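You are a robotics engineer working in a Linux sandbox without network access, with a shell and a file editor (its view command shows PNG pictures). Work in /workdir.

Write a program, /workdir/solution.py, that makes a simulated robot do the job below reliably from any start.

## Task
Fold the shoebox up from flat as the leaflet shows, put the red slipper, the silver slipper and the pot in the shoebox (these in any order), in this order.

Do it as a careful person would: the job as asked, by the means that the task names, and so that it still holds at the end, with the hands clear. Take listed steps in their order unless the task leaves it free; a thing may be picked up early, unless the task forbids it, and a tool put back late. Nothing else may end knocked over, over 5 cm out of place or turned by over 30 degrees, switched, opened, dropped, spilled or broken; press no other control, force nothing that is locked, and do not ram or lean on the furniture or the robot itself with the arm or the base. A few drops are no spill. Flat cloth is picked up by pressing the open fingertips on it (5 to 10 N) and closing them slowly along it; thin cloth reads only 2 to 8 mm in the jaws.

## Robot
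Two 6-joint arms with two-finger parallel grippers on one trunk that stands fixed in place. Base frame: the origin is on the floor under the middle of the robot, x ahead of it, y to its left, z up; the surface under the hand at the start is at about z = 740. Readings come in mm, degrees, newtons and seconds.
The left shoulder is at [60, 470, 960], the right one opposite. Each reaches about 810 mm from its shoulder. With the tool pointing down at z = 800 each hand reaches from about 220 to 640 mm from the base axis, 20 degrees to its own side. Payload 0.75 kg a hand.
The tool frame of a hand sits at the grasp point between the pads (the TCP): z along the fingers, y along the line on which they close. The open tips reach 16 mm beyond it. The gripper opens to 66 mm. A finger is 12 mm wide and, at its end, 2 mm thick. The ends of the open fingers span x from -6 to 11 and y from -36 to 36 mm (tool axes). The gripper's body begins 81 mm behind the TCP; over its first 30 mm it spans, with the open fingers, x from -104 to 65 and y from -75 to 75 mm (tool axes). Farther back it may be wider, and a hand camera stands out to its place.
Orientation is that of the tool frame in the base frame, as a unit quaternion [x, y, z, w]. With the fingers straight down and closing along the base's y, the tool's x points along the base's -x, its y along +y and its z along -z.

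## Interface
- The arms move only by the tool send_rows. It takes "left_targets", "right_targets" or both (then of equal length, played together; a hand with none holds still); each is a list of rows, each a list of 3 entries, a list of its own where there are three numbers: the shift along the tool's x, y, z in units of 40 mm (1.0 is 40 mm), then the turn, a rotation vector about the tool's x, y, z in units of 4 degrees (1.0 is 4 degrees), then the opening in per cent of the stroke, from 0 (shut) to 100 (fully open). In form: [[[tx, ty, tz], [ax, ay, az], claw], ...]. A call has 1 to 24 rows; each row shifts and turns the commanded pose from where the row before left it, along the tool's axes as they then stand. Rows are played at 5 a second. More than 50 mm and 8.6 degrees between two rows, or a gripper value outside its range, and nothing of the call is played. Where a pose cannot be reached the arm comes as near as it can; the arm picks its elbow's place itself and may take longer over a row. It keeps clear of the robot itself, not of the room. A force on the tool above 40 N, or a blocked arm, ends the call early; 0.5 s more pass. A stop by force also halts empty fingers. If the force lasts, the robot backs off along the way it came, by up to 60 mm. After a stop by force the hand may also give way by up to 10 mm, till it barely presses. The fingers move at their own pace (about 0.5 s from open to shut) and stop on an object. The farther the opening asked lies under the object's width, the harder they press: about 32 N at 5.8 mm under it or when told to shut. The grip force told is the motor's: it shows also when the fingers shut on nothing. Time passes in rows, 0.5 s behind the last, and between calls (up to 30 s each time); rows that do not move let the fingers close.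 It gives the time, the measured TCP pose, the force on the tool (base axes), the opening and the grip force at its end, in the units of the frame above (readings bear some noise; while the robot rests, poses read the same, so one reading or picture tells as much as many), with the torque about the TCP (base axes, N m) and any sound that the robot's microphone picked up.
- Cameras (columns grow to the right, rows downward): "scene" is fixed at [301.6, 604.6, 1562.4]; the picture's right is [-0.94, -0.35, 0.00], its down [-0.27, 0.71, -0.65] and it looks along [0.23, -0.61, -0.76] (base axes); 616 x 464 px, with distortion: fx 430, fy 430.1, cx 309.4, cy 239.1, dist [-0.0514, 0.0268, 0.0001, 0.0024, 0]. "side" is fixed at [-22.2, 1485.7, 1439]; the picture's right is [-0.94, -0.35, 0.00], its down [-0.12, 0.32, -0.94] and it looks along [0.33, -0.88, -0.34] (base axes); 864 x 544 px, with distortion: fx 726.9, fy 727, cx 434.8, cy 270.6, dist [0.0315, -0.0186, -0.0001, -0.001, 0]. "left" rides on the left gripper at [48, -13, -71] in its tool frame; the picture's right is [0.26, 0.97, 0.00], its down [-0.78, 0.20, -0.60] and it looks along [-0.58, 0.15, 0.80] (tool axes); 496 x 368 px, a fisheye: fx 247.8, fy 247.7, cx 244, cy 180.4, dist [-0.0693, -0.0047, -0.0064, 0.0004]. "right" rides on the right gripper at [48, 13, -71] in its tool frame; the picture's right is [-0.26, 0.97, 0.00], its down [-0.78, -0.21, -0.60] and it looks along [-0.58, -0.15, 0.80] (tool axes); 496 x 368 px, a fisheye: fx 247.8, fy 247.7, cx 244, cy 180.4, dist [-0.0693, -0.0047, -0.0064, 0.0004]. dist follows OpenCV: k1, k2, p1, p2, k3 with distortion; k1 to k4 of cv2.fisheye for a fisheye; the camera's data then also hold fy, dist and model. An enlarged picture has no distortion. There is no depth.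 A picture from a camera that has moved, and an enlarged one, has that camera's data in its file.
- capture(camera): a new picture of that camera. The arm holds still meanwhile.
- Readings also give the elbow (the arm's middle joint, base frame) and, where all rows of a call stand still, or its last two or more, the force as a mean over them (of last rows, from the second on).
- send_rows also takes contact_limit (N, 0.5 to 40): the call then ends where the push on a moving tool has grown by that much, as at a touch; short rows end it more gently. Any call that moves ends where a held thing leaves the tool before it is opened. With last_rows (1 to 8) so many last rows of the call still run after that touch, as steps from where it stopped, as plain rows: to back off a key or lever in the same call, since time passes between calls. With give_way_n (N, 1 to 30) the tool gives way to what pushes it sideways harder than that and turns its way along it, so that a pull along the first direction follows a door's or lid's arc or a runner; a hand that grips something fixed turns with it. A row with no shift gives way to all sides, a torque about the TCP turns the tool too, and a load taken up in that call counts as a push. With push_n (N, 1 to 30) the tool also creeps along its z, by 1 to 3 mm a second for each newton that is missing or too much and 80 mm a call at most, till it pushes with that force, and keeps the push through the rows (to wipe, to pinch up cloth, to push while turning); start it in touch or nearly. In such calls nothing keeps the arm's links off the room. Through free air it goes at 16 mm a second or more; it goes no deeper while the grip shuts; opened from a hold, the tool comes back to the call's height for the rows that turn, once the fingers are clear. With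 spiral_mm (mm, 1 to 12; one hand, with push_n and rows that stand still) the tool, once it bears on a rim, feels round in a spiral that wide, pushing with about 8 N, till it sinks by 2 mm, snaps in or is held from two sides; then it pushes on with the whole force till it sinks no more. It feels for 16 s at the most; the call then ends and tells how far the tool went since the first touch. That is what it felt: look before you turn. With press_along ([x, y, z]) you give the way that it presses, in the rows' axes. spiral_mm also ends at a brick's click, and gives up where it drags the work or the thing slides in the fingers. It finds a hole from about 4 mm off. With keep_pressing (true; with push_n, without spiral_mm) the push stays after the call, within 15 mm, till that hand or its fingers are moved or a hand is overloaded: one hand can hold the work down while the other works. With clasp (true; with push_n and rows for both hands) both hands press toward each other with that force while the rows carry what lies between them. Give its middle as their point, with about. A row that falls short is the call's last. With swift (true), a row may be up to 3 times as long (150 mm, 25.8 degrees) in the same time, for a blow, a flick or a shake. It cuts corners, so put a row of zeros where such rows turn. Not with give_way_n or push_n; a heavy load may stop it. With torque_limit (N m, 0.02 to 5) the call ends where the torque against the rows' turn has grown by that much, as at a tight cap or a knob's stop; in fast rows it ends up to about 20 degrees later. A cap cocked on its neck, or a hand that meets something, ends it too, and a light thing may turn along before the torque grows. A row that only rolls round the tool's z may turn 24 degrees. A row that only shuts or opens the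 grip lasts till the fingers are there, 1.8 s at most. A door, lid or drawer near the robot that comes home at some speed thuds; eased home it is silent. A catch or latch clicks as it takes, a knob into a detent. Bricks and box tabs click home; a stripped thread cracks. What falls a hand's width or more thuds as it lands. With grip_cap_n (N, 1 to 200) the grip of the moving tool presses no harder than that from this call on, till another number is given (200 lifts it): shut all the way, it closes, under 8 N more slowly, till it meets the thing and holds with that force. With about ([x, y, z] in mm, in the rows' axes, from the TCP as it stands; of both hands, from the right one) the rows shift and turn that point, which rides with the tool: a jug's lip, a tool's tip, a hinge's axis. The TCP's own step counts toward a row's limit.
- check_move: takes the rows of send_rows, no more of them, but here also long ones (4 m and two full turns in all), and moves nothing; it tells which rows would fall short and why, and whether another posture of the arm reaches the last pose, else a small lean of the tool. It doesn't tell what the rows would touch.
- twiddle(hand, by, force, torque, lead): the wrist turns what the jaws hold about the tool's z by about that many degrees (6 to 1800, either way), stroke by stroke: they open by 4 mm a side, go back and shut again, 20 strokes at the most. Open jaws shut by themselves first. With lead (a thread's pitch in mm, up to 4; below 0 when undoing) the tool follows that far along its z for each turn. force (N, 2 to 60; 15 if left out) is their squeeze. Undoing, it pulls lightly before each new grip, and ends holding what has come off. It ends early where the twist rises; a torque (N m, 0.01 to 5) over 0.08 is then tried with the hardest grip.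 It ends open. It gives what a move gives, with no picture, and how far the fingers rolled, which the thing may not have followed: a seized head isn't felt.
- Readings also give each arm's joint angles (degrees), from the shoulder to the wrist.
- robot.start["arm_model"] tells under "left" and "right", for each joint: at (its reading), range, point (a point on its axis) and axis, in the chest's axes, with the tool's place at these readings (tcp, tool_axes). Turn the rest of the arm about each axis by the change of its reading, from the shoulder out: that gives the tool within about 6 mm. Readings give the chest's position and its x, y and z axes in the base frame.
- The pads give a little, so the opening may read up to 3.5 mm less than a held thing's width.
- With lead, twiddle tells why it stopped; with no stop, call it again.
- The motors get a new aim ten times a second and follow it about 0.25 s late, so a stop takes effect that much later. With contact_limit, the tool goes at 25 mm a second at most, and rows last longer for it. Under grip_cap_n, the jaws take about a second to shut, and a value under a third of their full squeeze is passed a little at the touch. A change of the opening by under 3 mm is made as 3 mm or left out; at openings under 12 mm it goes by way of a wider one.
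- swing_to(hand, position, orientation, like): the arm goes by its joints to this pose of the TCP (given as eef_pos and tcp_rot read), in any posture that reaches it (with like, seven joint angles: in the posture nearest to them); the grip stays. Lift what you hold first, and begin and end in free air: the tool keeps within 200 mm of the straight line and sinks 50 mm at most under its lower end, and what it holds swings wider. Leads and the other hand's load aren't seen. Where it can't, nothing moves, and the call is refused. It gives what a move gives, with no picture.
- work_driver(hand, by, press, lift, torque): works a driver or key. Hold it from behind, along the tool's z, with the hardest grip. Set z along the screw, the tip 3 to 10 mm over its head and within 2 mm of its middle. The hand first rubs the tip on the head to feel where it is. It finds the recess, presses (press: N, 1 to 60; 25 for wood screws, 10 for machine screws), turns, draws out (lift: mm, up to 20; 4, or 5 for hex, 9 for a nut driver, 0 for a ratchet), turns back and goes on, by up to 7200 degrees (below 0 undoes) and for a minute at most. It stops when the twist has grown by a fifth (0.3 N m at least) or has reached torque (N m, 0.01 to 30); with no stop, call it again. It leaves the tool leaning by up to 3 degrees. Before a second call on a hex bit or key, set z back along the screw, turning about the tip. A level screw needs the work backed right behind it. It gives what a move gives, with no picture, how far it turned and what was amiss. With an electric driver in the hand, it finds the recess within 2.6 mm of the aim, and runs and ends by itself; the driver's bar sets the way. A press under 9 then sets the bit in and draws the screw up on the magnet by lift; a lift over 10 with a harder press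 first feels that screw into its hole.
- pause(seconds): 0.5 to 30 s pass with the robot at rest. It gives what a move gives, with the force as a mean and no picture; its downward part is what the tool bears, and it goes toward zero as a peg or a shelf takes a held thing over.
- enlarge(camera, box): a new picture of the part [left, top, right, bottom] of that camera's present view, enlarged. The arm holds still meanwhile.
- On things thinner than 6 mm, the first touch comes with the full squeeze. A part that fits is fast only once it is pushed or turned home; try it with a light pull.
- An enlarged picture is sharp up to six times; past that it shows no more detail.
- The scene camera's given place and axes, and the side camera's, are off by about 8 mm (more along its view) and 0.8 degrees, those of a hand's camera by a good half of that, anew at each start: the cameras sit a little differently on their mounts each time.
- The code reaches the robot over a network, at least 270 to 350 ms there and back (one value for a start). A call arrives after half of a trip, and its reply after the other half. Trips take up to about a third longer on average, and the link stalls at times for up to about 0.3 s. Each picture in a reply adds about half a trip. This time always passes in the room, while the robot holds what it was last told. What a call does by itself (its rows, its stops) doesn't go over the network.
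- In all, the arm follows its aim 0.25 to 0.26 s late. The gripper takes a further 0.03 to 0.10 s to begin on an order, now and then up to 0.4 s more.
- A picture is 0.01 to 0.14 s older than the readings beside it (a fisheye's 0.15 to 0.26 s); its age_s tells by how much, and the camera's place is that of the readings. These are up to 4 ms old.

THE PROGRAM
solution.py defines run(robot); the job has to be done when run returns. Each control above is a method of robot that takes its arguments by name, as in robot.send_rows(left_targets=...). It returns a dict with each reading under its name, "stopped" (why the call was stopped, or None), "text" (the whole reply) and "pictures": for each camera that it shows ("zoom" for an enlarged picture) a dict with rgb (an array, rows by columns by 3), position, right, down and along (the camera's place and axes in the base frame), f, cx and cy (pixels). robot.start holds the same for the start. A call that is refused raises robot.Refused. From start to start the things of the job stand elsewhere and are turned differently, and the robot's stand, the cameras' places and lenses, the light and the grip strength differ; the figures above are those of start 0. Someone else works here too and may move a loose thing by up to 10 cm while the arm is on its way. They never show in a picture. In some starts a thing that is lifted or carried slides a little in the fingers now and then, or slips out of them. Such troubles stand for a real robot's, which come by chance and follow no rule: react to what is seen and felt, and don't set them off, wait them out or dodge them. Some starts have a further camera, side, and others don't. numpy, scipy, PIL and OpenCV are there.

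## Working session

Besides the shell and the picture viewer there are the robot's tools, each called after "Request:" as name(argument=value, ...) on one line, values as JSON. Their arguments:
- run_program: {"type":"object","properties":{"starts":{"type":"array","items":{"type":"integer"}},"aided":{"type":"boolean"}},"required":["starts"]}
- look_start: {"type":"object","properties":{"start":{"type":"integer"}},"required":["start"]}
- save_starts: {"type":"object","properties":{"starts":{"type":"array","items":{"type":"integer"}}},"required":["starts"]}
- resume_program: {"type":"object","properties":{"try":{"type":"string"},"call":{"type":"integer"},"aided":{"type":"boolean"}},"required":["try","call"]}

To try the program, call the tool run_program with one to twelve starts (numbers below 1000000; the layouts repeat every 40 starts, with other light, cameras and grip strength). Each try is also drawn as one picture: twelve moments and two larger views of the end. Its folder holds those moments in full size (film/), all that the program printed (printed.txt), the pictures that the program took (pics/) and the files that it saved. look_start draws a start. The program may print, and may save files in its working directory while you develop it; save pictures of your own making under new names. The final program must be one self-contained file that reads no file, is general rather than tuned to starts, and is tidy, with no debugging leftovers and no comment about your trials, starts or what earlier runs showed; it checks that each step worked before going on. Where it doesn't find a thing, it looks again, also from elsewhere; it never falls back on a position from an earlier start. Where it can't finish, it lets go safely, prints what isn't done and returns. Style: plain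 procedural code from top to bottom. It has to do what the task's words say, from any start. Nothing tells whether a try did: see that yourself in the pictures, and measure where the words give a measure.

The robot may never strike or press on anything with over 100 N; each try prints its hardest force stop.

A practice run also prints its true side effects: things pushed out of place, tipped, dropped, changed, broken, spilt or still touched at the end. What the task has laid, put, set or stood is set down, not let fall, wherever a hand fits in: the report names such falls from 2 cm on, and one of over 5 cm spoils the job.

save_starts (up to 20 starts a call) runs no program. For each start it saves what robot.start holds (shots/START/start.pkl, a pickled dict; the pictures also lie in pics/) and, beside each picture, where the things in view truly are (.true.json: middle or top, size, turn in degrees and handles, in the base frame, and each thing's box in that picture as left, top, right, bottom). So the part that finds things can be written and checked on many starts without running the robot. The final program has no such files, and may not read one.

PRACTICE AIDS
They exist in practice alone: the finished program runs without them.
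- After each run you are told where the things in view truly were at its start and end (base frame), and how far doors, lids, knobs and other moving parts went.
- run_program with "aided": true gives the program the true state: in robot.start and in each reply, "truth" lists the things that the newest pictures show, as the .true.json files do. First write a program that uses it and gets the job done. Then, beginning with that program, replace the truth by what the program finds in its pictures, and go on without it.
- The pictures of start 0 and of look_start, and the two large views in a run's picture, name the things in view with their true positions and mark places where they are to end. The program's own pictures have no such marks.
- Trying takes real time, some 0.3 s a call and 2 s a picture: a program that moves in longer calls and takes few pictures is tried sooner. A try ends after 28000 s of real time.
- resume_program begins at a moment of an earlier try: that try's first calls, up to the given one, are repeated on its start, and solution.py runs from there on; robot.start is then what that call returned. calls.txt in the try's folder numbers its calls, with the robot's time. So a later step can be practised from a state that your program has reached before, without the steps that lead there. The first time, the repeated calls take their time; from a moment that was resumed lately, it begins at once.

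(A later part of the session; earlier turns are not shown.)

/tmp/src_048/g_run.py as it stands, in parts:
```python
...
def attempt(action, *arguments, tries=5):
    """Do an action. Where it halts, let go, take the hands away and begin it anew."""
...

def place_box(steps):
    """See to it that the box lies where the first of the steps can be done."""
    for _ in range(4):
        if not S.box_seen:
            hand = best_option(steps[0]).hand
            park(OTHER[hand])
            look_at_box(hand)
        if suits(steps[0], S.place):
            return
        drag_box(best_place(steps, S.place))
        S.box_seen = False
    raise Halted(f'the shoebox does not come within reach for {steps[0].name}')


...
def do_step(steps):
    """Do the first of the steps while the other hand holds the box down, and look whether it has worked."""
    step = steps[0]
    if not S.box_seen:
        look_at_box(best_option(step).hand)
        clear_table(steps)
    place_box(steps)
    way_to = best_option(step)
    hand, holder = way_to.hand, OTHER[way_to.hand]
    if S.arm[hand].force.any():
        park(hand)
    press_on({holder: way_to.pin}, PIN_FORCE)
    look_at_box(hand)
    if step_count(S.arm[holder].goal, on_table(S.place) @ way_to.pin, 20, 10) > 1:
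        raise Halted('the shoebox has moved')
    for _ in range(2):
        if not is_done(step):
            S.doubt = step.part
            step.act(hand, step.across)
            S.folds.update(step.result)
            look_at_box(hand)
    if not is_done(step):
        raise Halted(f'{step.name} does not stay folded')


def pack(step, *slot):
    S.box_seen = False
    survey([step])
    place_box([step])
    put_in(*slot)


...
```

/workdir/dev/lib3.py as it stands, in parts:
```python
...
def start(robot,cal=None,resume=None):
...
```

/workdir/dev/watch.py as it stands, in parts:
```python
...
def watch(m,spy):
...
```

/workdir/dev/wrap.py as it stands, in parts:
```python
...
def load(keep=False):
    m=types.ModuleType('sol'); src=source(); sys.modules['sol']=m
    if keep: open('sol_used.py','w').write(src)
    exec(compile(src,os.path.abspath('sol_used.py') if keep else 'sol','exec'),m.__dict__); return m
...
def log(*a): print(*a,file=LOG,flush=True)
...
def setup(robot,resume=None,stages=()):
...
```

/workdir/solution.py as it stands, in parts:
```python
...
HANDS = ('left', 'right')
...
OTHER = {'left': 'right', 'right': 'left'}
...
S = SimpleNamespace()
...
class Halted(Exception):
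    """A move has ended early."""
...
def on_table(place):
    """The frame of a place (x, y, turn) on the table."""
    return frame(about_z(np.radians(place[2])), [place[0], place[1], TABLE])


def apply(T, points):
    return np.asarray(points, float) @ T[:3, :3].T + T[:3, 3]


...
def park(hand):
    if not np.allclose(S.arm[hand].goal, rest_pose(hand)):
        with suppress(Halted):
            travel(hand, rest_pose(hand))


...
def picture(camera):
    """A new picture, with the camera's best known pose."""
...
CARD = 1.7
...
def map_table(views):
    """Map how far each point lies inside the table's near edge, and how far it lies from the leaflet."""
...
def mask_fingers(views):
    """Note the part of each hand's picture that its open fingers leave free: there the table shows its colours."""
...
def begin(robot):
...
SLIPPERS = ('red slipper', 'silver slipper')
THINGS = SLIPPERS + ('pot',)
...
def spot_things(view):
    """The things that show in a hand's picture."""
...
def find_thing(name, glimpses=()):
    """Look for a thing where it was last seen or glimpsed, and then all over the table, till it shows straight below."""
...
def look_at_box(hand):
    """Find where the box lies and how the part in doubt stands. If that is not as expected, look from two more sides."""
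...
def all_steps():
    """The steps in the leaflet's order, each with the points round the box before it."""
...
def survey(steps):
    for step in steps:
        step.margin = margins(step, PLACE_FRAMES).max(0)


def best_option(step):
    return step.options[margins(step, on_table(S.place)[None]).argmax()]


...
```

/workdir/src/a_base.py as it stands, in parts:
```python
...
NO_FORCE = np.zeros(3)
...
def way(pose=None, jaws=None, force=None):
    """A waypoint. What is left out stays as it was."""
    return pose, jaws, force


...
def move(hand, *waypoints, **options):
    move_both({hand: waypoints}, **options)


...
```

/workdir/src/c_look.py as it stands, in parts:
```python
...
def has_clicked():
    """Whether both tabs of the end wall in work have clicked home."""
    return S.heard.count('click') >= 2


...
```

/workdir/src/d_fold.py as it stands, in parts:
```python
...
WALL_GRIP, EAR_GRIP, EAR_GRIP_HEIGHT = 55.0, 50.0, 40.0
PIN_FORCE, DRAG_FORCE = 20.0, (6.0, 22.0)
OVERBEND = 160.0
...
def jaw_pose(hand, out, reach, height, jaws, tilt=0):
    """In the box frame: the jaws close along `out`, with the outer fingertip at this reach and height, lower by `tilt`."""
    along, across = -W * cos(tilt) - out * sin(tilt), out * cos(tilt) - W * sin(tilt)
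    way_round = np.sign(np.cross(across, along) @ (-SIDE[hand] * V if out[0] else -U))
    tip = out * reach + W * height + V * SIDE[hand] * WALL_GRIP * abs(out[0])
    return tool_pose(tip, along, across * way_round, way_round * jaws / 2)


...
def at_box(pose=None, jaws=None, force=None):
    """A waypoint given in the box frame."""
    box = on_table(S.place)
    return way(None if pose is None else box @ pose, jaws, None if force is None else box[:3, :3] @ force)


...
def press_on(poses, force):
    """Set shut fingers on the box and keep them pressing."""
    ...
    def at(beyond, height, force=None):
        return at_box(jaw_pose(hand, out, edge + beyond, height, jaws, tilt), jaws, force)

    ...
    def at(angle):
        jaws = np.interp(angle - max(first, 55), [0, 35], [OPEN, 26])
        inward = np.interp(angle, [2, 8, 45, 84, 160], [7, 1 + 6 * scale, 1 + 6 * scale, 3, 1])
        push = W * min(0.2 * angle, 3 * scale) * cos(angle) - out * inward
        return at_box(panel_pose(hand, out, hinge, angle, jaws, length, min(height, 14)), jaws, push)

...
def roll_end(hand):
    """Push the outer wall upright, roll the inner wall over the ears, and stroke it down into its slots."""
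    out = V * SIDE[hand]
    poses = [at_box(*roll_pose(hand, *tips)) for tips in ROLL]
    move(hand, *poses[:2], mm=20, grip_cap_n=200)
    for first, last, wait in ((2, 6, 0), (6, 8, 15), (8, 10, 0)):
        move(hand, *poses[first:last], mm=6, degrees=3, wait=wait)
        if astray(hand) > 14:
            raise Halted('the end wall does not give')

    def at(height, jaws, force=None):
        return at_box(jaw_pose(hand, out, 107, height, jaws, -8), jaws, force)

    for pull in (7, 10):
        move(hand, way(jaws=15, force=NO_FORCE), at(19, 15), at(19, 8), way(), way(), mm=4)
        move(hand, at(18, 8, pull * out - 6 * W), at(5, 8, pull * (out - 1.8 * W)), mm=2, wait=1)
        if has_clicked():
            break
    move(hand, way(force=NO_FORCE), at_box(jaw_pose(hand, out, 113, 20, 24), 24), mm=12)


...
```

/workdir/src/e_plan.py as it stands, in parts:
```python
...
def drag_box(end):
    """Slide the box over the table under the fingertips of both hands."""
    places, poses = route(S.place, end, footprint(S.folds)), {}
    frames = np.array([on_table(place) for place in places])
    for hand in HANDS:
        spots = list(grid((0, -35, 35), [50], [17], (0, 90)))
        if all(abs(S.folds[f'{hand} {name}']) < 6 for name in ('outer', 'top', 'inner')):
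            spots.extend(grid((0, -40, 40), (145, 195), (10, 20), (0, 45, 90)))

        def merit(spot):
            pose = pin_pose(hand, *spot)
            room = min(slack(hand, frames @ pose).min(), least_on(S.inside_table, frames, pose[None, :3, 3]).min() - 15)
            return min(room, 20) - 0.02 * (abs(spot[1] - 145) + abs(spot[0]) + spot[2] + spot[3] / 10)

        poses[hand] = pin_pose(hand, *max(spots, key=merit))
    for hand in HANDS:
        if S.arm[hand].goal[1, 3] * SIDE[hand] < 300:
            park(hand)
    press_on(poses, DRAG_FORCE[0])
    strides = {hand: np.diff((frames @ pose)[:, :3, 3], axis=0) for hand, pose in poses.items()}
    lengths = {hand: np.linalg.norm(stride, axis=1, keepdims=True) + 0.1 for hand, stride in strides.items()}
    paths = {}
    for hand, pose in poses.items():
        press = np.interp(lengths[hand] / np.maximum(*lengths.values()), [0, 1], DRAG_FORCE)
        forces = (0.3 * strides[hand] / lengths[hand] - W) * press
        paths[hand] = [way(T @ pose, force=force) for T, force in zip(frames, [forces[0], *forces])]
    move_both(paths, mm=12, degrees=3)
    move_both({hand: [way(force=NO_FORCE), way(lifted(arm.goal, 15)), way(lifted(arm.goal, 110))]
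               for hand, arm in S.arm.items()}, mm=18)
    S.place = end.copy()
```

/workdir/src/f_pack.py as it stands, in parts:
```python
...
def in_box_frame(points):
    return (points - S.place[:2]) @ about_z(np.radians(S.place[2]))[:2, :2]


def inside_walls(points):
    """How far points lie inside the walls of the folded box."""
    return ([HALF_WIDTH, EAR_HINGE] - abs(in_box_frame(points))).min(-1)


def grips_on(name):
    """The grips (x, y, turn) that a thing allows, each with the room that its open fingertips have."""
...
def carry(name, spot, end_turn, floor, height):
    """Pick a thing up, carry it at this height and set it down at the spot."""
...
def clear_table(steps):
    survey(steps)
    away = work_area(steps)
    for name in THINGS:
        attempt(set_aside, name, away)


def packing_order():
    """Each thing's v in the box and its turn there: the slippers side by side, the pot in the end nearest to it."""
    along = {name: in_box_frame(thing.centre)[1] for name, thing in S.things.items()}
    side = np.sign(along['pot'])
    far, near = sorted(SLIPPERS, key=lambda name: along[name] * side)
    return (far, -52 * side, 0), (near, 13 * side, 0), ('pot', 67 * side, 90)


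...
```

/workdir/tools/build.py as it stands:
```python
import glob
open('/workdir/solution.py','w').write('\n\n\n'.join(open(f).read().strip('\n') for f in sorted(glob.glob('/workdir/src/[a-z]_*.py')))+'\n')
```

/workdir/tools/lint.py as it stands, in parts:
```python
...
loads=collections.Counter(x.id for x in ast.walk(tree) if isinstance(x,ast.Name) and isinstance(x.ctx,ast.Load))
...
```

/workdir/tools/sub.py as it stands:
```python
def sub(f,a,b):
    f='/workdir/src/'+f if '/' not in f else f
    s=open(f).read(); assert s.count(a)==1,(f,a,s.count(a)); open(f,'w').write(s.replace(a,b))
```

```bash
cd /workdir; python - <<'EOF'
import sys; sys.path.insert(0,'tools')
from sub import sub
sub('d_fold.py',"""    move(hand, way(force=NO_FORCE), at_box(jaw_pose(hand, out, 113, 20, 24), 24), mm=12)
""","""        move(hand, way(force=NO_FORCE), way(jaws=20), way())
        if has_clicked():
            break
    move(hand, at_box(jaw_pose(hand, out, 113, 20, 24), 24), mm=12)
""")
sub('d_fold.py',"""mm=2, wait=1)
        if has_clicked():
            break
""","""mm=2, wait=1)
""")
sub('d_fold.py',"way(jaws=15, force=NO_FORCE), at(19, 15)","way(jaws=15), at(19, 15)")
sub('d_fold.py',"20.0, (6.0, 22.0)","20.0, 14.0")
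sub('e_plan.py',"press_on(poses, DRAG_FORCE[0])","press_on(poses, DRAG_FORCE / 2)")
sub('e_plan.py',"""        press = np.interp(lengths[hand] / np.maximum(*lengths.values()), [0, 1], DRAG_FORCE)
""","""        press = DRAG_FORCE * np.clip(2 * lengths[hand] / sum(lengths.values()), 0.45, 1.5)
""")
sub('e_plan.py','''"""Slide the box over the table under the fingertips of both hands."""''','''"""Slide the box over the table under the fingertips of both hands. The one that goes farther presses harder."""''')
EOF
sed -n '/^def roll_end/,/^def fold_end/p' src/d_fold.py; cat runs/04[78]_*/log.txt runs/052*/log.txt | grep -E 'drag_box:13(11|25|52) .*F.*F' | python -c "
import sys,re,numpy as np
F=[np.linalg.norm([float(x) for x in m.split()]) for l in sys.stdin for m in re.findall(r'F\[([^\]]*)\]',l)]
print(len(F),np.percentile(F,[50,90,100]))"
```

```text
def roll_end(hand):
    """Push the outer wall upright, roll the inner wall over the ears, and stroke it down into its slots."""
    out = V * SIDE[hand]
    poses = [at_box(*roll_pose(hand, *tips)) for tips in ROLL]
    move(hand, *poses[:2], mm=20, grip_cap_n=200)
    for first, last, wait in ((2, 6, 0), (6, 8, 15), (8, 10, 0)):
        move(hand, *poses[first:last], mm=6, degrees=3, wait=wait)
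        if astray(hand) > 14:
            raise Halted('the end wall does not give')

    def at(height, jaws, force=None):
        return at_box(jaw_pose(hand, out, 107, height, jaws, -8), jaws, force)

    for pull in (7, 10):
        move(hand, way(jaws=15), at(19, 15), at(19, 8), way(), way(), mm=4)
        move(hand, at(18, 8, pull * out - 6 * W), at(5, 8, pull * (out - 1.8 * W)), mm=2, wait=1)
        move(hand, way(force=NO_FORCE), way(jaws=20), way())
        if has_clicked():
            break
    move(hand, at_box(jaw_pose(hand, out, 113, 20, 24), 24), mm=12)


def fold_end(hand, _):
116 [13.74772708 21.31884757 25.37715508]
```

```bash
cd /workdir; grep -H 'force on the tool passed' runs/03[5-9]*/log.txt runs/04*/log.txt runs/05*/log.txt | grep '#' | sed -E 's/ +/ /g; s/the force on the tool.*//; s/runs.//; s/log.txt//' | cut -c1-190
```

```text
035_start2/:#166 344s withdraw:819 L[8 7 4] F[ 4 -3 0] o66.0/0 [327_36_19.1] ROW=1 STOP stopped in row 2 (right hand): 
035_start39/:#205 463s withdraw:819 L[-1 -6 12] F[-7 1 8] o1.1/27 [391_6_19.2] BW=84 STOP stopped in row 1 (right hand): 
035_start39/:#261 600s fold_wall:885 R[-77 -29 2] F[ 4 5 -0] o40.3/1 [409_15_23.1] FW=10 STOP stopped in row 3 (left hand): 
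035_start39/:#344 802s withdraw:819 L[-94 -22 27] F[ 2 -5 1] o23.9/0 [409_19_24.2] FW=88 BW=88 LFE=-31 RFE=-33 RBE=-35 LOW=1 STOP stopped in row 12 (right hand): 
035_start39/:#373 859s withdraw:819 L[-93 -19 25] F[ 1 -4 1] o24.1/0 [404_26_22.1] LFE=-31 LOW=1 STOP stopped in row 12 (right hand): 
036_start39/:#281 586s R[ 0 -0 0] F[-3 -2 9] o64.4/0 [396_16_30.8] STOP stopped in row 2 (left hand): 
036_start39/:#291 604s R[2 3 1] F[2 3 1] o65.9/0 [398_17_32.1] STOP stopped in row 8 (left hand): 
036_start8/:#196 407s L[-7 1 -1] F[ 2 -4 1] o45.6/1 [410_-38_-24.2] STOP stopped in row 4 (right hand): 
036_start8/:#285 605s L[-3 2 0] F[-5 7 7] o64.9/0 [407_-42_-28.4] RBE=1 ROW=1 STOP stopped in row 3 (right hand): 
037_start33/:#196 431s R[-2 -4 1] F[2 4 4] o65.8/0 [408_-17_-20.6] STOP stopped in row 9 (right hand): 
037_start33/:#199 441s R[ -4 -10 -7] F[1 0 0] o32.8/0 [410_-11_-20.4] BW=4 STOP stopped in row 9 (left hand): 
037_start33/:#206 456s R[-2 -5 1] F[-0 -0 5] o66.0/0 [413_-9_-20.4] STOP stopped in row 7 (right hand): 
037_start33/:#210 464s R[-2 -7 1] F[-6 -7 12] o66.0/1 STOP stopped in row 8 (right hand): 
037_start33/:#221 488s R[ -4 -10 1] F[2 3 6] o66.0/0 [413_-9_-20.1] STOP stopped in row 9 (right hand): 
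037_start33/:#233 517s R[ -3 -10 1] F[2 3 5] o66.0/0 STOP stopped in row 8 (right hand): 
038_start13/:#143 249s raise_panel:879 L[-65 18 24] F[ 2 -2 3] o57.8/0 [373_-54_-17.0] FW=23 STOP stopped in row 17 (right hand): 
038_start13/:#165 285s raise_panel:879 L[-71 22 -3] F[ 2 -5 0] o65.7/1 [374_-53_-17.3] FW=22 BW=87 STOP stopped in row 4 (right hand): 
038_start2/:#146 257s raise_panel:879 R[-71 0 22] F[2 3 2] o57.2/0 [388_43_2.9] FW=18 STOP stopped in row 17 (left hand): 
038_start24/:#254 467s raise_end:920 R[ 1 -1 -0] F[-4 -6 -0] o0.7/33 [375_-8_3.4] LBE=79 ROW=3 RWT=31 RIW=57 STOP stopped in row 4 (left hand): 
038_start24/:#274 500s raise_end:920 R[2 1 4] F[-3 -7 -0] o0.7/33 [375_-5_3.7] ROW=6 RWT=32 RIW=53 STOP stopped in row 2 (left hand): 
038_start24/:#294 533s raise_end:920 R[2 0 4] F[-4 -9 1] o0.7/33 [375_-4_3.8] LFE=79 LOW=1 ROW=5 RWT=32 RIW=54 STOP stopped in row 2 (left hand): 
040_start39/:#289 529s let_go:340 R[-3 0 -4] F[-2 -4 2] o24.5/0 ROW=89 RWT=66 RIW=102 STOP stopped in row 1 (left hand): 
043_start13/:#143 242s raise_panel:887 L[-67 18 23] F[ 2 -2 2] o57.8/0 [372_-53_-16.9] FW=23 STOP stopped in row 17 (right hand): 
043_start8/:#157 279s raise_panel:887 L[-66 19 22] F[ 1 -2 2] o58.0/1 [402_-43_-16.6] FW=39 STOP stopped in row 17 (right hand): 
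044_start44/:#173 348s fold_ear:1128 L[-21 -9 -3] F[1 2 0] o0.9/28 [410_27_3.8] FW=91 LFE=-9 RFE=-45 ROW=1 STOP stopped in row 2 (right hand): 
048_start61/:#247 549s roll_end:1176 R[ -2 -5 -16] F[-3 -5 4] o23.5/0 [383_-7_6.0] RIW=91 STOP stopped in row 3 (left hand): 
052_start75/:#235 530s roll_end:1195 R[ -0 -6 -13] F[-5 -7 2] o24.4/0 RIW=91 STOP stopped in row 4 (left hand): 
052_start80/:#315 704s drag_box:1352 L[ -2 -10 -0] F[-6 7 2] o3.4/0 R[ -2 -16 -1] F[1 0 4] o2.7/0 [389_-11_-0.2] STOP stopped in row 6 (right hand): 
```

```bash
cd /workdir; python - <<'EOF'
import glob,pickle,numpy as np,re,os
for d in sorted(glob.glob('runs/04[4-8]_*')+glob.glob('runs/052_*')):
    sh=sorted(glob.glob(d+'/shot_*.pkl'))
    if not sh: continue
    L=open(d+'/log.txt').read().split('\n'); tag={}
    for l in L:
        m=re.match(r'#(\d+) \d+s (\S+)',l)
        if m: tag[int(m.group(1))]=m.group(2).split(':')[0]
    prev=None; out=[]
    last={}
    for f in sh:
        s=pickle.load(open(f,'rb'))
        for k in ('shoebox','red slipper','silver slipper','pot'):
            if k in s['T']:
                c=np.array(s['T'][k]['centre'])
                if k in last:
                    n0,c0=last[k]
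                    if np.linalg.norm(c-c0)>15:
                        tags={tag.get(n) for n in range(n0,s['n'])}
                        if not tags&({'drag_box'} if k=='shoebox' else {'carry'}): out.append(f"{k} {np.linalg.norm(c-c0):.0f}mm @{n0}-{s['n']}")
                last[k]=(s['n'],c)
    print(d[5:],out)
EOF
```

```text
044_start2 ['silver slipper 64mm @67-69']
044_start41 []
044_start43 []
044_start44 []
044_start46 []
044_start57 []
046_start46 []
047_start46 []
047_start47 []
047_start49 []
047_start51 []
047_start54 []
047_start55 []
047_start56 []
047_start57 ['silver slipper 67mm @61-63']
047_start58 []
047_start60 []
048_start56 []
048_start61 ['silver slipper 96mm @57-59']
048_start62 ['silver slipper 52mm @71-73', 'silver slipper 46mm @73-79']
048_start63 []
048_start65 []
048_start66 []
048_start67 ['red slipper 59mm @294-296']
048_start68 []
048_start70 []
048_start71 []
052_start73 []
052_start74 []
052_start75 []
052_start80 []
```

```bash
cd /workdir; python - <<'EOF'
import sys; sys.path.insert(0,'tools')
from sub import sub
s=open('src/f_pack.py').read()
i=s.index('def packing_order():')
open('src/f_pack.py','w').write(s[:i]+'''def packing_slots():
    """Each thing's v in the box and its turn there: the slippers side by side, the pot in the end nearest to it."""
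    along = {name: in_box_frame(thing.centre)[1] for name, thing in S.things.items()}
    side = np.sign(along['pot'])
    far, near = sorted(SLIPPERS, key=lambda name: along[name] * side)
    return {far: (-52 * side, 0), near: (13 * side, 0), 'pot': (67 * side, 90)}


def shows_in_box(name):
    return inside_walls(find_thing(name).centre) >= 15


def put_in(name, v, turn):
    """Set a thing down in the box. One that has slipped into it is laid right, if the fingers have room."""
    if not shows_in_box(name) or max(room for _, room in grips_on(name)) > -2:
        carry(name, apply(on_table(S.place), [0, v, 0])[:2], S.place[2] + turn, CARD, 70)
        if not shows_in_box(name):
            raise Halted(f'the {name} has not landed in the shoebox')
''')
sub('g_run.py','''def place_box(steps):
    """See to it that the box lies where the first of the steps can be done."""
    for _ in range(4):
        if not S.box_seen:
            hand = best_option(steps[0]).hand
            park(OTHER[hand])
            look_at_box(hand)
''','''def see_box(step):
    """Look at the box with the hand that does this step, the other one out of the way."""
    hand = best_option(step).hand
    park(OTHER[hand])
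    look_at_box(hand)


def place_box(steps):
    """See to it that the box lies where the first of the steps can be done."""
    for _ in range(4):
        if not S.box_seen:
            see_box(steps[0])
''')
sub('g_run.py','''        look_at_box(best_option(step).hand)
        clear_table(steps)
''','''        see_box(step)
        clear_table(steps)
''')
s=open('src/g_run.py').read()
i=s.index('def pack(step')
open('src/g_run.py','w').write(s[:i]+'''def pack(step, name, slot):
    """Put a thing in the box, which is brought within reach first while it is still empty."""
    see_box(step)
    if all(inside_walls(thing.centre) < 0 for thing in S.things.values()):
        survey([step])
        place_box([step])
    put_in(name, *slot)


def things_outside(step, names):
    """Those of the things that a fresh look does not show in the box."""
    see_box(step)
    outside = list(names)
    for name in names:
        with suppress(Stuck):
            if shows_in_box(name):
                outside.remove(name)
    return outside


def run(robot):
    begin(robot)
    folded, outside, troubles = False, THINGS, []
    try:
        views = attempt(calibrate)
        map_table(views)
        mask_fingers(views)
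        glimpses = [spot_things(view) for view in views]
        for name in THINGS:
            attempt(find_thing, name, glimpses)

        steps = all_steps()
        clear_table(steps)
        for k in range(len(steps) - 1):
            attempt(do_step, steps[k:])
        folded = True

        slots = packing_slots()
        outside = list(slots)
        for _ in range(2):
            for name in outside:
                try:
                    attempt(pack, steps[-1], name, slots[name], tries=8)
                except Stuck as trouble:
                    troubles.append(str(trouble))
            outside = attempt(things_outside, steps[-1], slots)
            if not outside:
                break
    except Stuck as trouble:
        troubles.append(str(trouble))

    for hand in HANDS:
        park(hand)
    if outside:
        to_do = ([] if folded else ['folding the shoebox']) + [f'putting the {name} in it' for name in outside]
        print(f'Not done: {", ".join(to_do)}.', *(f'{trouble.capitalize()}.' for trouble in troubles))
''')
EOF
python tools/build.py; python tools/lint.py solution.py
cat > /tmp/t2.py <<'EOF'
import sys,glob,pickle; sys.path.insert(0,'/workdir/dev'); import wrap, numpy as np
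m=wrap.load(); S=m.S
class R:
    def capture(s,camera): return {'pictures':{camera:s.pic}}
for d in sorted(glob.glob('/workdir/runs/048_*')+glob.glob('/workdir/runs/052_*')):
    s=pickle.load(open(sorted(glob.glob(d+'/shot_*.pkl'))[-1],'rb'))
    vars(S).update(pickle.loads(s['S'])); S.robot=R(); S.robot.pic=s['pic']
    f=m.spot_things(m.picture(s['camera']))
    print(d[-11:],s['tag'],[f"{k} {t.score:.2f} in{m.inside_walls(t.centre):.0f}" for k,t in f.items()])
EOF
python /tmp/t2.py
```

```text
unused top: ['run']
{'reply': [2, 3], 'heard': [3, 1], 'place': [6, 33], 'inside_table': [1, 5], 'off_leaflet': [1, 7], 'folds': [5, 24], 'caution': [2, 1], 'arm': [1, 47], 'robot': [1, 5], 'things': [1, 10], 'box_seen': [4, 2], 'doubt': [3, 4]}
lines 1633 max 128 >130: 0 >120: 32
048_start56 look_down:856 ['red slipper 0.80 in63', 'pot 1.00 in34']
048_start61 look_down:856 ['silver slipper 0.98 in73', 'pot 1.00 in33']
048_start62 look_down:856 ['red slipper 0.81 in49', 'silver slipper 0.72 in73', 'pot 1.00 in38']
048_start63 look_down:856 ['red slipper 0.79 in63', 'silver slipper 0.84 in73', 'pot 1.00 in35']
048_start65 look_down:856 ['red slipper 0.81 in63', 'pot 1.00 in38']
048_start66 look_down:856 ['red slipper 0.84 in50', 'silver slipper 0.93 in71', 'pot 1.00 in32']
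048_start67 look_down:856 ['red slipper 0.76 in51', 'silver slipper 0.76 in75', 'pot 1.00 in40']
048_start68 look_down:856 ['red slipper 0.87 in50', 'silver slipper 0.88 in74', 'pot 1.00 in32']
048_start70 look_down:856 ['red slipper 0.79 in59', 'silver slipper 0.88 in71', 'pot 1.00 in32']
048_start71 look_down:856 ['red slipper 0.80 in59', 'silver slipper 0.79 in75', 'pot 1.00 in34']
052_start73 look_down:871 ['red slipper 0.86 in50', 'silver slipper 0.87 in75', 'pot 1.00 in40']
052_start74 look_down:871 ['red slipper 0.81 in63', 'pot 1.00 in34']
052_start75 look_down:871 ['red slipper 0.85 in51', 'silver slipper 0.76 in74', 'pot 1.00 in33']
052_start80 look_down:871 ['silver slipper 0.81 in74', 'pot 1.00 in41']
```

```bash
cd /workdir; cat > dev/sol_fuzz.py <<'EOF'
import sys; sys.path.insert(0,'/workdir/dev')
import wrap, watch, numpy as np, traceback
class Fuzz:
    def __init__(s,r): s.r=r; s.rng=np.random.default_rng(int(abs(r.start['left_eef_pos'][0])*1000)); s.start=r.start; s.Refused=r.Refused
    def __getattr__(s,n): return getattr(s.r,n)
    def send_rows(s,**k):
        rows=k.get('left_targets') or k.get('right_targets')
        if len(rows)>3 and s.rng.random()<0.05 and 'contact_limit' not in k:
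            cut=int(s.rng.integers(1,len(rows)-1)); wrap.log('  FUZZ at row',cut,'of',len(rows))
            s.r.send_rows(**{a:(v[:cut] if a.endswith('targets') else v) for a,v in k.items()})
            r=s.r.send_rows(**{a:(v[cut:] if a.endswith('targets') else v) for a,v in k.items()},contact_limit=0.5)
            return r
        return s.r.send_rows(**k)
def run(robot):
    m,spy=wrap.setup(Fuzz(robot),stages=('calibrate','set_aside','drag_box','do_step','put_in','things_outside'))
    watch.watch(m,spy)
    try: m.run(spy)
    except Exception: wrap.log('CRASH',traceback.format_exc()); raise
EOF
cp dev/sol_fuzz.py solution.py
```

```text
(no output)
```

Request:
run_program(starts=[88,90,92,93], aided=true)

```text
start 88: the program ran to its end; ended at 281 s after 125 calls; force stops 0; side effects: none; picture: runs/054_start88/film.png
truly, at the start (base frame, mm): shoebox middle [434.0, -37.0, 741.0], turned -63.0 degrees; red slipper middle [361.0, 325.0, 758.0], turned 12.0 degrees; shoebox inside top [438.0, -35.0, 742.0], turned -63.0 degrees; silver slipper middle [445.0, -330.0, 758.0], turned -157.0 degrees; pot middle [583.0, -286.0, 759.0], turned -98.0 degrees; shoebox left inner wall middle [346.0, 138.0, 741.0], turned to 0.0 degrees (shut 90.0, open 0.0); shoebox left wall top middle [360.0, 111.0, 741.0], turned to 0.0 degrees (shut 90.0, open 0.0); shoebox left outer wall middle [374.0, 83.0, 741.0], turned to 0.0 degrees (shut 90.0, open 0.0); shoebox left front ear middle [280.0, 40.0, 741.0], turned to 0.0 degrees (shut 90.0, open 0.0); shoebox left back ear middle [464.0, 132.0, 741.0], turned to 0.0 degrees (shut 90.0, open 0.0); shoebox right front ear middle [404.0, -206.0, 741.0], turned to 0.0 degrees (shut 90.0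, open 0.0); shoebox front wall middle [341.0, -84.0, 741.0], turned to 0.0 degrees (shut 90.0, open 0.0); shoebox right outer wall middle [495.0, -157.0, 741.0], turned to 0.0 degrees (shut 90.0, open 0.0); shoebox right wall top middle [509.0, -185.0, 741.0], turned to 0.0 degrees (shut 90.0, open 0.0); shoebox right inner wall middle [522.0, -212.0, 741.0], turned to 0.0 degrees (shut 90.0, open 0.0); shoebox back wall middle [528.0, 10.0, 741.0], turned to 0.0 degrees (shut 90.0, open 0.0)
truly, at the end (base frame, mm): shoebox middle [434.0, -37.0, 741.0], turned -63.0 degrees; red slipper middle [361.0, 325.0, 758.0], turned 12.0 degrees; shoebox inside top [438.0, -35.0, 742.0], turned -63.0 degrees; silver slipper middle [445.0, -330.0, 758.0], turned -157.0 degrees; pot middle [583.0, -286.0, 759.0], turned -98.0 degrees; shoebox right front ear middle [404.0, -206.0, 741.0], turned to 0.0 degrees (shut 90.0, open 0.0); shoebox left inner wall middle [346.0, 138.0, 741.0], turned to 0.0 degrees (shut 90.0, open 0.0); shoebox right inner wall middle [522.0, -212.0, 741.0], turned to 0.0 degrees (shut 90.0, open 0.0); shoebox right wall top middle [509.0, -185.0, 741.0], turned to 0.0 degrees (shut 90.0, open 0.0); shoebox left wall top middle [360.0, 111.0, 741.0], turned to 0.0 degrees (shut 90.0, open 0.0); shoebox right outer wall middle [495.0, -157.0, 741.0], turned to 0.0 degrees (shut 90.0, open 0.0); shoebox left back ear middle [464.0, 132.0, 741.0], turned to 0.0 degrees (shut 90.0, open 0.0); shoebox front wall middle [341.0, -84.0, 741.0], turned to 0.0 degrees (shut 90.0, open 0.0); shoebox left outer wall middle [374.0, 83.0, 741.0], turned to 0.0 degrees (shut 90.0, open 0.0); shoebox left front ear middle [280.0, 40.0, 741.0], turned to 0.0 degrees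 (shut 90.0, open 0.0); shoebox right back ear middle [588.0, -114.0, 741.0], turned to 0.0 degrees (shut 90.0, open 0.0)
truly, parts that move: shoebox left inner wall turns from 90 (shut) to 0 (open) degrees: 0 at the start, 0 to 0 on the way, 0 at the end; shoebox left wall top turns from 90 (shut) to 0 (open) degrees: 0 at the start, 0 to 0 on the way, 0 at the end; shoebox left outer wall turns from 90 (shut) to 0 (open) degrees: 0 at the start, 0 to 0 on the way, 0 at the end; shoebox left front ear turns from 90 (shut) to 0 (open) degrees: 0 at the start, 0 to 0 on the way, 0 at the end; shoebox left back ear turns from 90 (shut) to 0 (open) degrees: 0 at the start, 0 to 0 on the way, 0 at the end; shoebox right front ear turns from 90 (shut) to 0 (open) degrees: 0 at the start, 0 to 0 on the way, 0 at the end; shoebox front wall turns from 90 (shut) to 0 (open) degrees: 0 at the start, 0 to 0 on the way, 0 at the end; shoebox right outer wall turns from 90 (shut) to 0 (open) degrees: 0 at the start, 0 to 0 on the way, 0 at the end
Not done: folding the shoebox, putting the red slipper in it, putting the silver slipper in it, putting the pot in it. The pot is not to be seen.

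start 90: the program ran to its end; ended at 965 s after 451 calls; force stops 0; side effects: none; picture: runs/054_start90/film.png
truly, at the start (base frame, mm): shoebox middle [407.0, -117.0, 741.0], turned -82.0 degrees; red slipper middle [358.0, 235.0, 758.0], turned -75.0 degrees; shoebox inside top [411.0, -116.0, 742.0], turned -82.0 degrees; silver slipper middle [382.0, -381.0, 758.0], turned -74.0 degrees; pot middle [510.0, -390.0, 759.0], turned -90.0 degrees; shoebox left front ear middle [287.0, 6.0, 741.0], turned to 0.0 degrees (shut 90.0, open 0.0); shoebox left outer wall middle [390.0, 16.0, 741.0], turned to 0.0 degrees (shut 90.0, open 0.0); shoebox left wall top middle [386.0, 47.0, 741.0], turned to 0.0 degrees (shut 90.0, open 0.0); shoebox left inner wall middle [381.0, 77.0, 741.0], turned to 0.0 degrees (shut 90.0, open 0.0); shoebox front wall middle [304.0, -131.0, 741.0], turned to 0.0 degrees (shut 90.0, open 0.0); shoebox right inner wall middle [433.0, -311.0, 741.0], turned to 0.0 degrees (shut 90.0, open 0.0); shoebox right wall top middle [429.0, -281.0, 741.0], turned to 0.0 degrees (shut 90.0, open 0.0); shoebox right front ear middle [324.0, -267.0, 741.0], turned to 0.0 degrees (shut 90.0, open 0.0); shoebox right outer wall middle [425.0, -250.0, 741.0], turned to 0.0 degrees (shut 90.0, open 0.0); shoebox left back ear middle [491.0, 33.0, 741.0], turned to 0.0 degrees (shut 90.0, open 0.0); shoebox right back ear middle [528.0, -240.0, 741.0], turned to 0.0 degrees (shut 90.0, open 0.0)
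truly, at the end (base frame, mm): shoebox middle [366.0, -2.0, 741.0], turned -83.0 degrees; red slipper middle [356.0, 48.0, 760.0], turned -83.0 degrees; shoebox inside top [370.0, -1.0, 742.0], turned -83.0 degrees; silver slipper middle [368.0, -18.0, 760.0], turned -84.0 degrees; pot middle [375.0, -71.0, 761.0], turned -92.0 degrees; shoebox left wall top middle [352.0, 101.0, 798.0], turned to 88.6 degrees (shut 90.0, open 0.0); shoebox right wall top middle [379.0, -105.0, 798.0], turned to 87.4 degrees (shut 90.0, open 0.0); shoebox right front ear middle [337.0, -110.0, 768.0], turned to 89.6 degrees (shut 90.0, open 0.0); shoebox left outer wall middle [352.0, 103.0, 770.0], turned to 89.5 degrees (shut 90.0, open 0.0); shoebox right outer wall middle [379.0, -107.0, 770.0], turned to 89.5 degrees (shut 90.0, open 0.0); shoebox left back ear middle [394.0, 106.0, 768.0], turned to 89.6 degrees (shut 90.0, open 0.0); shoebox left inner wall middle [353.0, 98.0, 770.0], turned to 90.7 degrees (shut 90.0, open 0.0); shoebox right inner wall middle [379.0, -102.0, 770.0], turned to 91.8 degrees (shut 90.0, open 0.0); shoebox left front ear middle [311.0, 96.0, 768.0], turned to 89.6 degrees (shut 90.0, open 0.0); shoebox right back ear middle [421.0, -99.0, 768.0], turned to 89.6 degrees (shut 90.0, open 0.0); shoebox front wall middle [290.0, -12.0, 770.0], turned to 89.3 degrees (shut 90.0, open 0.0)
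truly, parts that move: shoebox left front ear turns from 90 (shut) to 0 (open) degrees: 0 at the start, -73.5 to 159.9 on the way, 89.6 at the end; shoebox left outer wall turns from 90 (shut) to 0 (open) degrees: 0 at the start, -0.1 to 90.5 on the way, 89.5 at the end; shoebox left wall top turns from 90 (shut) to 0 (open) degrees: 0 at the start, 0 to 104 on the way, 88.6 at the end; shoebox left inner wall turns from 90 (shut) to 0 (open) degrees: 0 at the start, -0.1 to 95.9 on the way, 90.7 at the end; shoebox front wall turns from 90 (shut) to 0 (open) degrees: 0 at the start, 0 to 162.8 on the way, 89.3 at the end; shoebox right inner wall turns from 90 (shut) to 0 (open) degrees: 0 at the start, 0 to 106.6 on the way, 91.8 at the end; shoebox right wall top turns from 90 (shut) to 0 (open) degrees: 0 at the start, 0 to 101.1 on the way, 87.4 at the end; shoebox right front ear turns from 90 (shut) to 0 (open) degrees: 0 at the start, -73.5 to 158.9 on the way, 89.6 at the end

start 92: the program ran to its end; ended at 1017 s after 475 calls; force stops 0; side effects: none; picture: runs/054_start92/film.png
truly, at the start (base frame, mm): shoebox middle [380.0, -85.0, 741.0], turned -60.0 degrees; red slipper middle [428.0, 271.0, 758.0], turned -75.0 degrees; shoebox inside top [383.0, -83.0, 742.0], turned -60.0 degrees; silver slipper middle [335.0, -339.0, 758.0], turned -92.0 degrees; pot middle [506.0, -345.0, 759.0], turned -84.0 degrees; shoebox right front ear middle [359.0, -256.0, 741.0], turned to 0.0 degrees (shut 90.0, open 0.0); shoebox front wall middle [289.0, -137.0, 741.0], turned to 0.0 degrees (shut 90.0, open 0.0); shoebox right outer wall middle [446.0, -202.0, 741.0], turned to 0.0 degrees (shut 90.0, open 0.0); shoebox right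 wall top middle [462.0, -228.0, 741.0], turned to 0.0 degrees (shut 90.0, open 0.0); shoebox right inner wall middle [477.0, -255.0, 741.0], turned to 0.0 degrees (shut 90.0, open 0.0); shoebox left wall top middle [297.0, 58.0, 741.0], turned to 0.0 degrees (shut 90.0, open 0.0); shoebox left outer wall middle [313.0, 32.0, 741.0], turned to 0.0 degrees (shut 90.0, open 0.0); shoebox left inner wall middle [282.0, 85.0, 741.0], turned to 0.0 degrees (shut 90.0, open 0.0); shoebox left front ear middle [222.0, -17.0, 741.0], turned to 0.0 degrees (shut 90.0, open 0.0); shoebox left back ear middle [400.0, 86.0, 741.0], turned to 0.0 degrees (shut 90.0, open 0.0); shoebox right back ear middle [537.0, -153.0, 741.0], turned to 0.0 degrees (shut 90.0, open 0.0)
truly, at the end (base frame, mm): shoebox middle [362.0, -3.0, 741.0], turned -81.0 degrees; red slipper middle [352.0, 46.0, 760.0], turned -82.0 degrees; shoebox inside top [365.0, -2.0, 742.0], turned -81.0 degrees; silver slipper middle [362.0, -15.0, 760.0], turned -81.0 degrees; pot middle [374.0, -69.0, 761.0], turned -85.0 degrees; shoebox left wall top middle [346.0, 100.0, 798.0], turned to 88.7 degrees (shut 90.0, open 0.0); shoebox right wall top middle [377.0, -105.0, 798.0], turned to 88.0 degrees (shut 90.0, open 0.0); shoebox right front ear middle [336.0, -112.0, 768.0], turned to 89.6 degrees (shut 90.0, open 0.0); shoebox left outer wall middle [345.0, 102.0, 770.0], turned to 89.5 degrees (shut 90.0, open 0.0); shoebox left back ear middle [387.0, 106.0, 768.0], turned to 89.6 degrees (shut 90.0, open 0.0); shoebox right outer wall middle [378.0, -108.0, 770.0], turned to 89.5 degrees (shut 90.0, open 0.0); shoebox left inner wall middle [346.0, 97.0, 770.0], turned to 90.5 degrees (shut 90.0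, open 0.0); shoebox right inner wall middle [377.0, -102.0, 770.0], turned to 91.2 degrees (shut 90.0, open 0.0); shoebox left front ear middle [304.0, 93.0, 768.0], turned to 89.6 degrees (shut 90.0, open 0.0); shoebox right back ear middle [419.0, -99.0, 768.0], turned to 89.6 degrees (shut 90.0, open 0.0); shoebox front wall middle [286.0, -14.0, 770.0], turned to 89.6 degrees (shut 90.0, open 0.0)
truly, parts that move: shoebox right front ear turns from 90 (shut) to 0 (open) degrees: 0 at the start, -72.8 to 159 on the way, 89.6 at the end; shoebox front wall turns from 90 (shut) to 0 (open) degrees: 0 at the start, 0 to 162.3 on the way, 89.6 at the end; shoebox right outer wall turns from 90 (shut) to 0 (open) degrees: 0 at the start, -0.1 to 90.4 on the way, 89.5 at the end; shoebox right wall top turns from 90 (shut) to 0 (open) degrees: 0 at the start, 0 to 103.9 on the way, 88 at the end; shoebox right inner wall turns from 90 (shut) to 0 (open) degrees: 0 at the start, 0 to 106.1 on the way, 91.2 at the end; shoebox left wall top turns from 90 (shut) to 0 (open) degrees: 0 at the start, 0 to 104.1 on the way, 88.7 at the end; shoebox left outer wall turns from 90 (shut) to 0 (open) degrees: 0 at the start, -0.1 to 90.4 on the way, 89.5 at the end; shoebox left inner wall turns from 90 (shut) to 0 (open) degrees: 0 at the start, -0.1 to 94.1 on the way, 90.5 at the end

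start 93: the program ran to its end; ended at 1193 s after 560 calls; force stops 0; side effects: none; picture: runs/054_start93/film.png
truly, at the start (base frame, mm): shoebox middle [333.0, -46.0, 741.0], turned -56.0 degrees; red slipper middle [356.0, 263.0, 758.0], turned 53.0 degrees; shoebox inside top [336.0, -44.0, 742.0], turned -56.0 degrees; silver slipper middle [329.0, -360.0, 758.0], turned 19.0 degrees; pot middle [484.0, -341.0, 759.0], turned -74.0 degrees; shoebox right front ear middle [325.0, -218.0, 741.0], turned to 0.0 degrees (shut 90.0, open 0.0); shoebox right inner wall middle [443.0, -208.0, 741.0], turned to 0.0 degrees (shut 90.0, open 0.0); shoebox right wall top middle [426.0, -183.0, 741.0], turned to 0.0 degrees (shut 90.0, open 0.0); shoebox right outer wall middle [408.0, -158.0, 741.0], turned to 0.0 degrees (shut 90.0, open 0.0); shoebox left outer wall middle [258.0, 65.0, 741.0], turned to 0.0 degrees (shut 90.0, open 0.0); shoebox left wall top middle [240.0, 91.0, 741.0], turned to 0.0 degrees (shut 90.0, open 0.0); shoebox left inner wall middle [223.0, 116.0, 741.0], turned to 0.0 degrees (shut 90.0, open 0.0); shoebox left back ear middle [341.0, 126.0, 741.0], turned to 0.0 degrees (shut 90.0, open 0.0); shoebox front wall middle [246.0, -105.0, 741.0], turned to 0.0 degrees (shut 90.0, open 0.0); shoebox left front ear middle [170.0, 10.0, 741.0], turned to 0.0 degrees (shut 90.0, open 0.0); shoebox back wall middle [420.0, 12.0, 741.0], turned to 0.0 degrees (shut 90.0, open 0.0)
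truly, at the end (base frame, mm): shoebox middle [352.0, -9.0, 741.0], turned -82.0 degrees; red slipper middle [342.0, 42.0, 760.0], turned 97.0 degrees; shoebox inside top [356.0, -9.0, 742.0], turned -82.0 degrees; silver slipper middle [354.0, -26.0, 760.0], turned 96.0 degrees; pot middle [359.0, -76.0, 761.0], turned -76.0 degrees; shoebox right wall top middle [365.0, -112.0, 798.0], turned to 89.5 degrees (shut 90.0, open 0.0); shoebox right front ear middle [324.0, -117.0, 768.0], turned to 89.6 degrees (shut 90.0, open 0.0); shoebox right outer wall middle [366.0, -114.0, 770.0], turned to 89.5 degrees (shut 90.0, open 0.0); shoebox left wall top middle [338.0, 94.0, 798.0], turned to 88.5 degrees (shut 90.0, open 0.0); shoebox right inner wall middle [365.0, -109.0, 770.0], turned to 89.8 degrees (shut 90.0, open 0.0); shoebox right back ear middle [407.0, -106.0, 768.0], turned to 89.6 degrees (shut 90.0, open 0.0); shoebox left outer wall middle [338.0, 96.0, 770.0], turned to 89.5 degrees (shut 90.0, open 0.0); shoebox left back ear middle [380.0, 99.0, 768.0], turned to 89.6 degrees (shut 90.0, open 0.0); shoebox left inner wall middle [339.0, 91.0, 770.0], turned to 90.8 degrees (shut 90.0, open 0.0); shoebox left front ear middle [297.0, 88.0, 768.0], turned to 89.6 degrees (shut 90.0, open 0.0); shoebox front wall middle [276.0, -19.0, 770.0], turned to 89.7 degrees (shut 90.0, open 0.0)
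truly, parts that move: shoebox right front ear turns from 90 (shut) to 0 (open) degrees: 0 at the start, -71.5 to 160.2 on the way, 89.6 at the end; shoebox right inner wall turns from 90 (shut) to 0 (open) degrees: 0 at the start, 0 to 106.2 on the way, 89.8 at the end; shoebox right wall top turns from 90 (shut) to 0 (open) degrees: 0 at the start, 0 to 103.8 on the way, 89.5 at the end; shoebox right outer wall turns from 90 (shut) to 0 (open) degrees: 0 at the start, -0.1 to 90.4 on the way, 89.5 at the end; shoebox left outer wall turns from 90 (shut) to 0 (open) degrees: 0 at the start, -0.1 to 90.4 on the way, 89.5 at the end; shoebox left wall top turns from 90 (shut) to 0 (open) degrees: 0 at the start, 0 to 104.2 on the way, 88.5 at the end; shoebox left inner wall turns from 90 (shut) to 0 (open) degrees: 0 at the start, -0.1 to 106.8 on the way, 90.8 at the end; shoebox left back ear turns from 90 (shut) to 0 (open) degrees: 0 at the start, -72.9 to 159 on the way, 89.6 at the end
```

```bash
cd /workdir; cp dev/sol_051.py solution.py; for d in runs/054_*; do echo == $d; grep -E 'HALTED|CRASH|PRINT|REFUSED|thud' $d/log.txt | grep -v '^#' | sed -E 's/ +/ /g; s/stopped in //; s/: the force on the tool changed[^[]*/ /' | cut -c1-170; grep -c FUZZ $d/log.txt; tail -7 $d/log.txt | grep -v '^#' | cut -c1-100;  done
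```

```text
== runs/054_start88
PRINT Not done: folding the shoebox, putting the red slipper in it, putting the silver slipper in it, putting the pot in it. The pot is not to be seen.
0
PRINT Not done: folding the shoebox, putting the red slipper in it, putting the silver slipper in it
== runs/054_start90
< do_step @104 HALTED row 2 (right hand) [392 -54 -15.8] BW=1 LWT=1 RWT=1
< do_step @261 HALTED row 1 (right hand) [367 -14 7.1] FW=90 BW=90 LFE=89 LBE=93 RFE=89 RBE=155 LWT=1 RWT=1
< do_step @351 HALTED row 2 (left hand) [366 -11 7.0] FW=89 BW=89 LFE=90 LBE=90 RFE=90 RBE=90 LOW=90 LWT=88 LIW=92 ROW=90 RWT=87 RIW=92
5
  found silver slipper [365.3 -14. ] 7 s=1.07 inbox [  0.  -14.1] err [0.4 2.4] 1
  found pot [370.8 -68.9] 4 s=1.00 inbox [ -2.  -69.2] err [-1.2  0.5] 6
< things_outside @445 ->  est [363.4  -0.1   7.8] [366 -2 7.2] FW=89 BW=89 LFE=90 LBE=90 RFE=90 RBE=
== runs/054_start92
< set_aside @66 HALTED row 5 (left hand) [380 -85 29.8] 
< do_step @228 HALTED row 2 (right hand) [364 -13 8.3] FW=90 BW=90 LFE=88 LBE=88 RFE=90 RBE=-37 LWT=1 RWT=1
< do_step @292 HALTED row 1 (right hand) [363 -12 8.3] FW=90 BW=89 LFE=88 LBE=88 RFE=90 RBE=90 LWT=1 ROW=90 RWT=88 RIW=92
< do_step @327 HALTED row 2 (right hand) [362 -11 8.3] FW=90 BW=89 LFE=88 LBE=88 RFE=90 RBE=90 LWT=1 ROW=90 RWT=88 RIW=91
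< put_in @384 HALTED row 2 (left hand) [362 -11 8.1] FW=90 BW=89 LFE=90 LBE=90 RFE=90 RBE=90 LOW=90 LWT=89 LIW=90 ROW=90 RWT=88 RIW=91
< put_in @434 HALTED row 1 (right hand) [362 -3 9.0] FW=90 BW=89 LFE=90 LBE=90 RFE=90 RBE=90 LOW=90 LWT=89 LIW=90 ROW=90 RWT=88 RIW=91
9
  found silver slipper [361.6 -10.8] 13 s=0.97 inbox [ -2.4 -11.1] err [0.2 0.8] 4
  found pot [373.4 -63.6] 0 s=1.00 inbox [  0.6 -65.1] err [-0.4  1.9] -5
< things_outside @465 ->  est [362.    0.6   9.5] [362 -3 8.9] FW=90 BW=89 LFE=90 LBE=90 RFE=90 RBE=
== runs/054_start93
< do_step @134 HALTED row 1 (left hand) [378 -59 -15.7] FW=1 BW=89 LBE=-36 RBE=-36 LWT=1
< do_step @162 HALTED row 2 (left hand) [379 -58 -15.6] FW=3 BW=89 LBE=-36 RBE=-36 LWT=1
< do_step @190 HALTED row 1 (left hand) [381 -56 -15.7] FW=1 BW=89 LBE=-36 RBE=-36 LWT=1
< do_step @224 HALTED row 2 (left hand) [384 -56 -16.1] BW=89 LBE=-36 RBE=-36 LWT=1
< do_step @355 HALTED row 1 (right hand) [352 -14 8.3] FW=90 BW=90 LFE=90 LBE=88 RFE=91 RBE=88 LWT=1 RWT=1 RIW=1
< do_step @431 HALTED row 1 (left hand) [354 -14 8.3] FW=90 BW=90 LFE=90 LBE=88 RFE=90 RBE=90 LOW=11 LWT=14 LIW=13 ROW=90 RWT=90 RIW=90
9
  found silver slipper [354.2 -28.3] 183 s=0.86 inbox [ -2.2 -17.6] err [-0.8 -0.1] -3
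  found pot [359.2 -77. ] -8 s=1.00 inbox [ -3.6 -66.6] err [-0.8  1.1] -22
< things_outside @550 ->  est [354.  -10.5   7.6] [352 -9 7.7] FW=90 BW=90 LFE=90 LBE=90 RFE=90 RBE=
```

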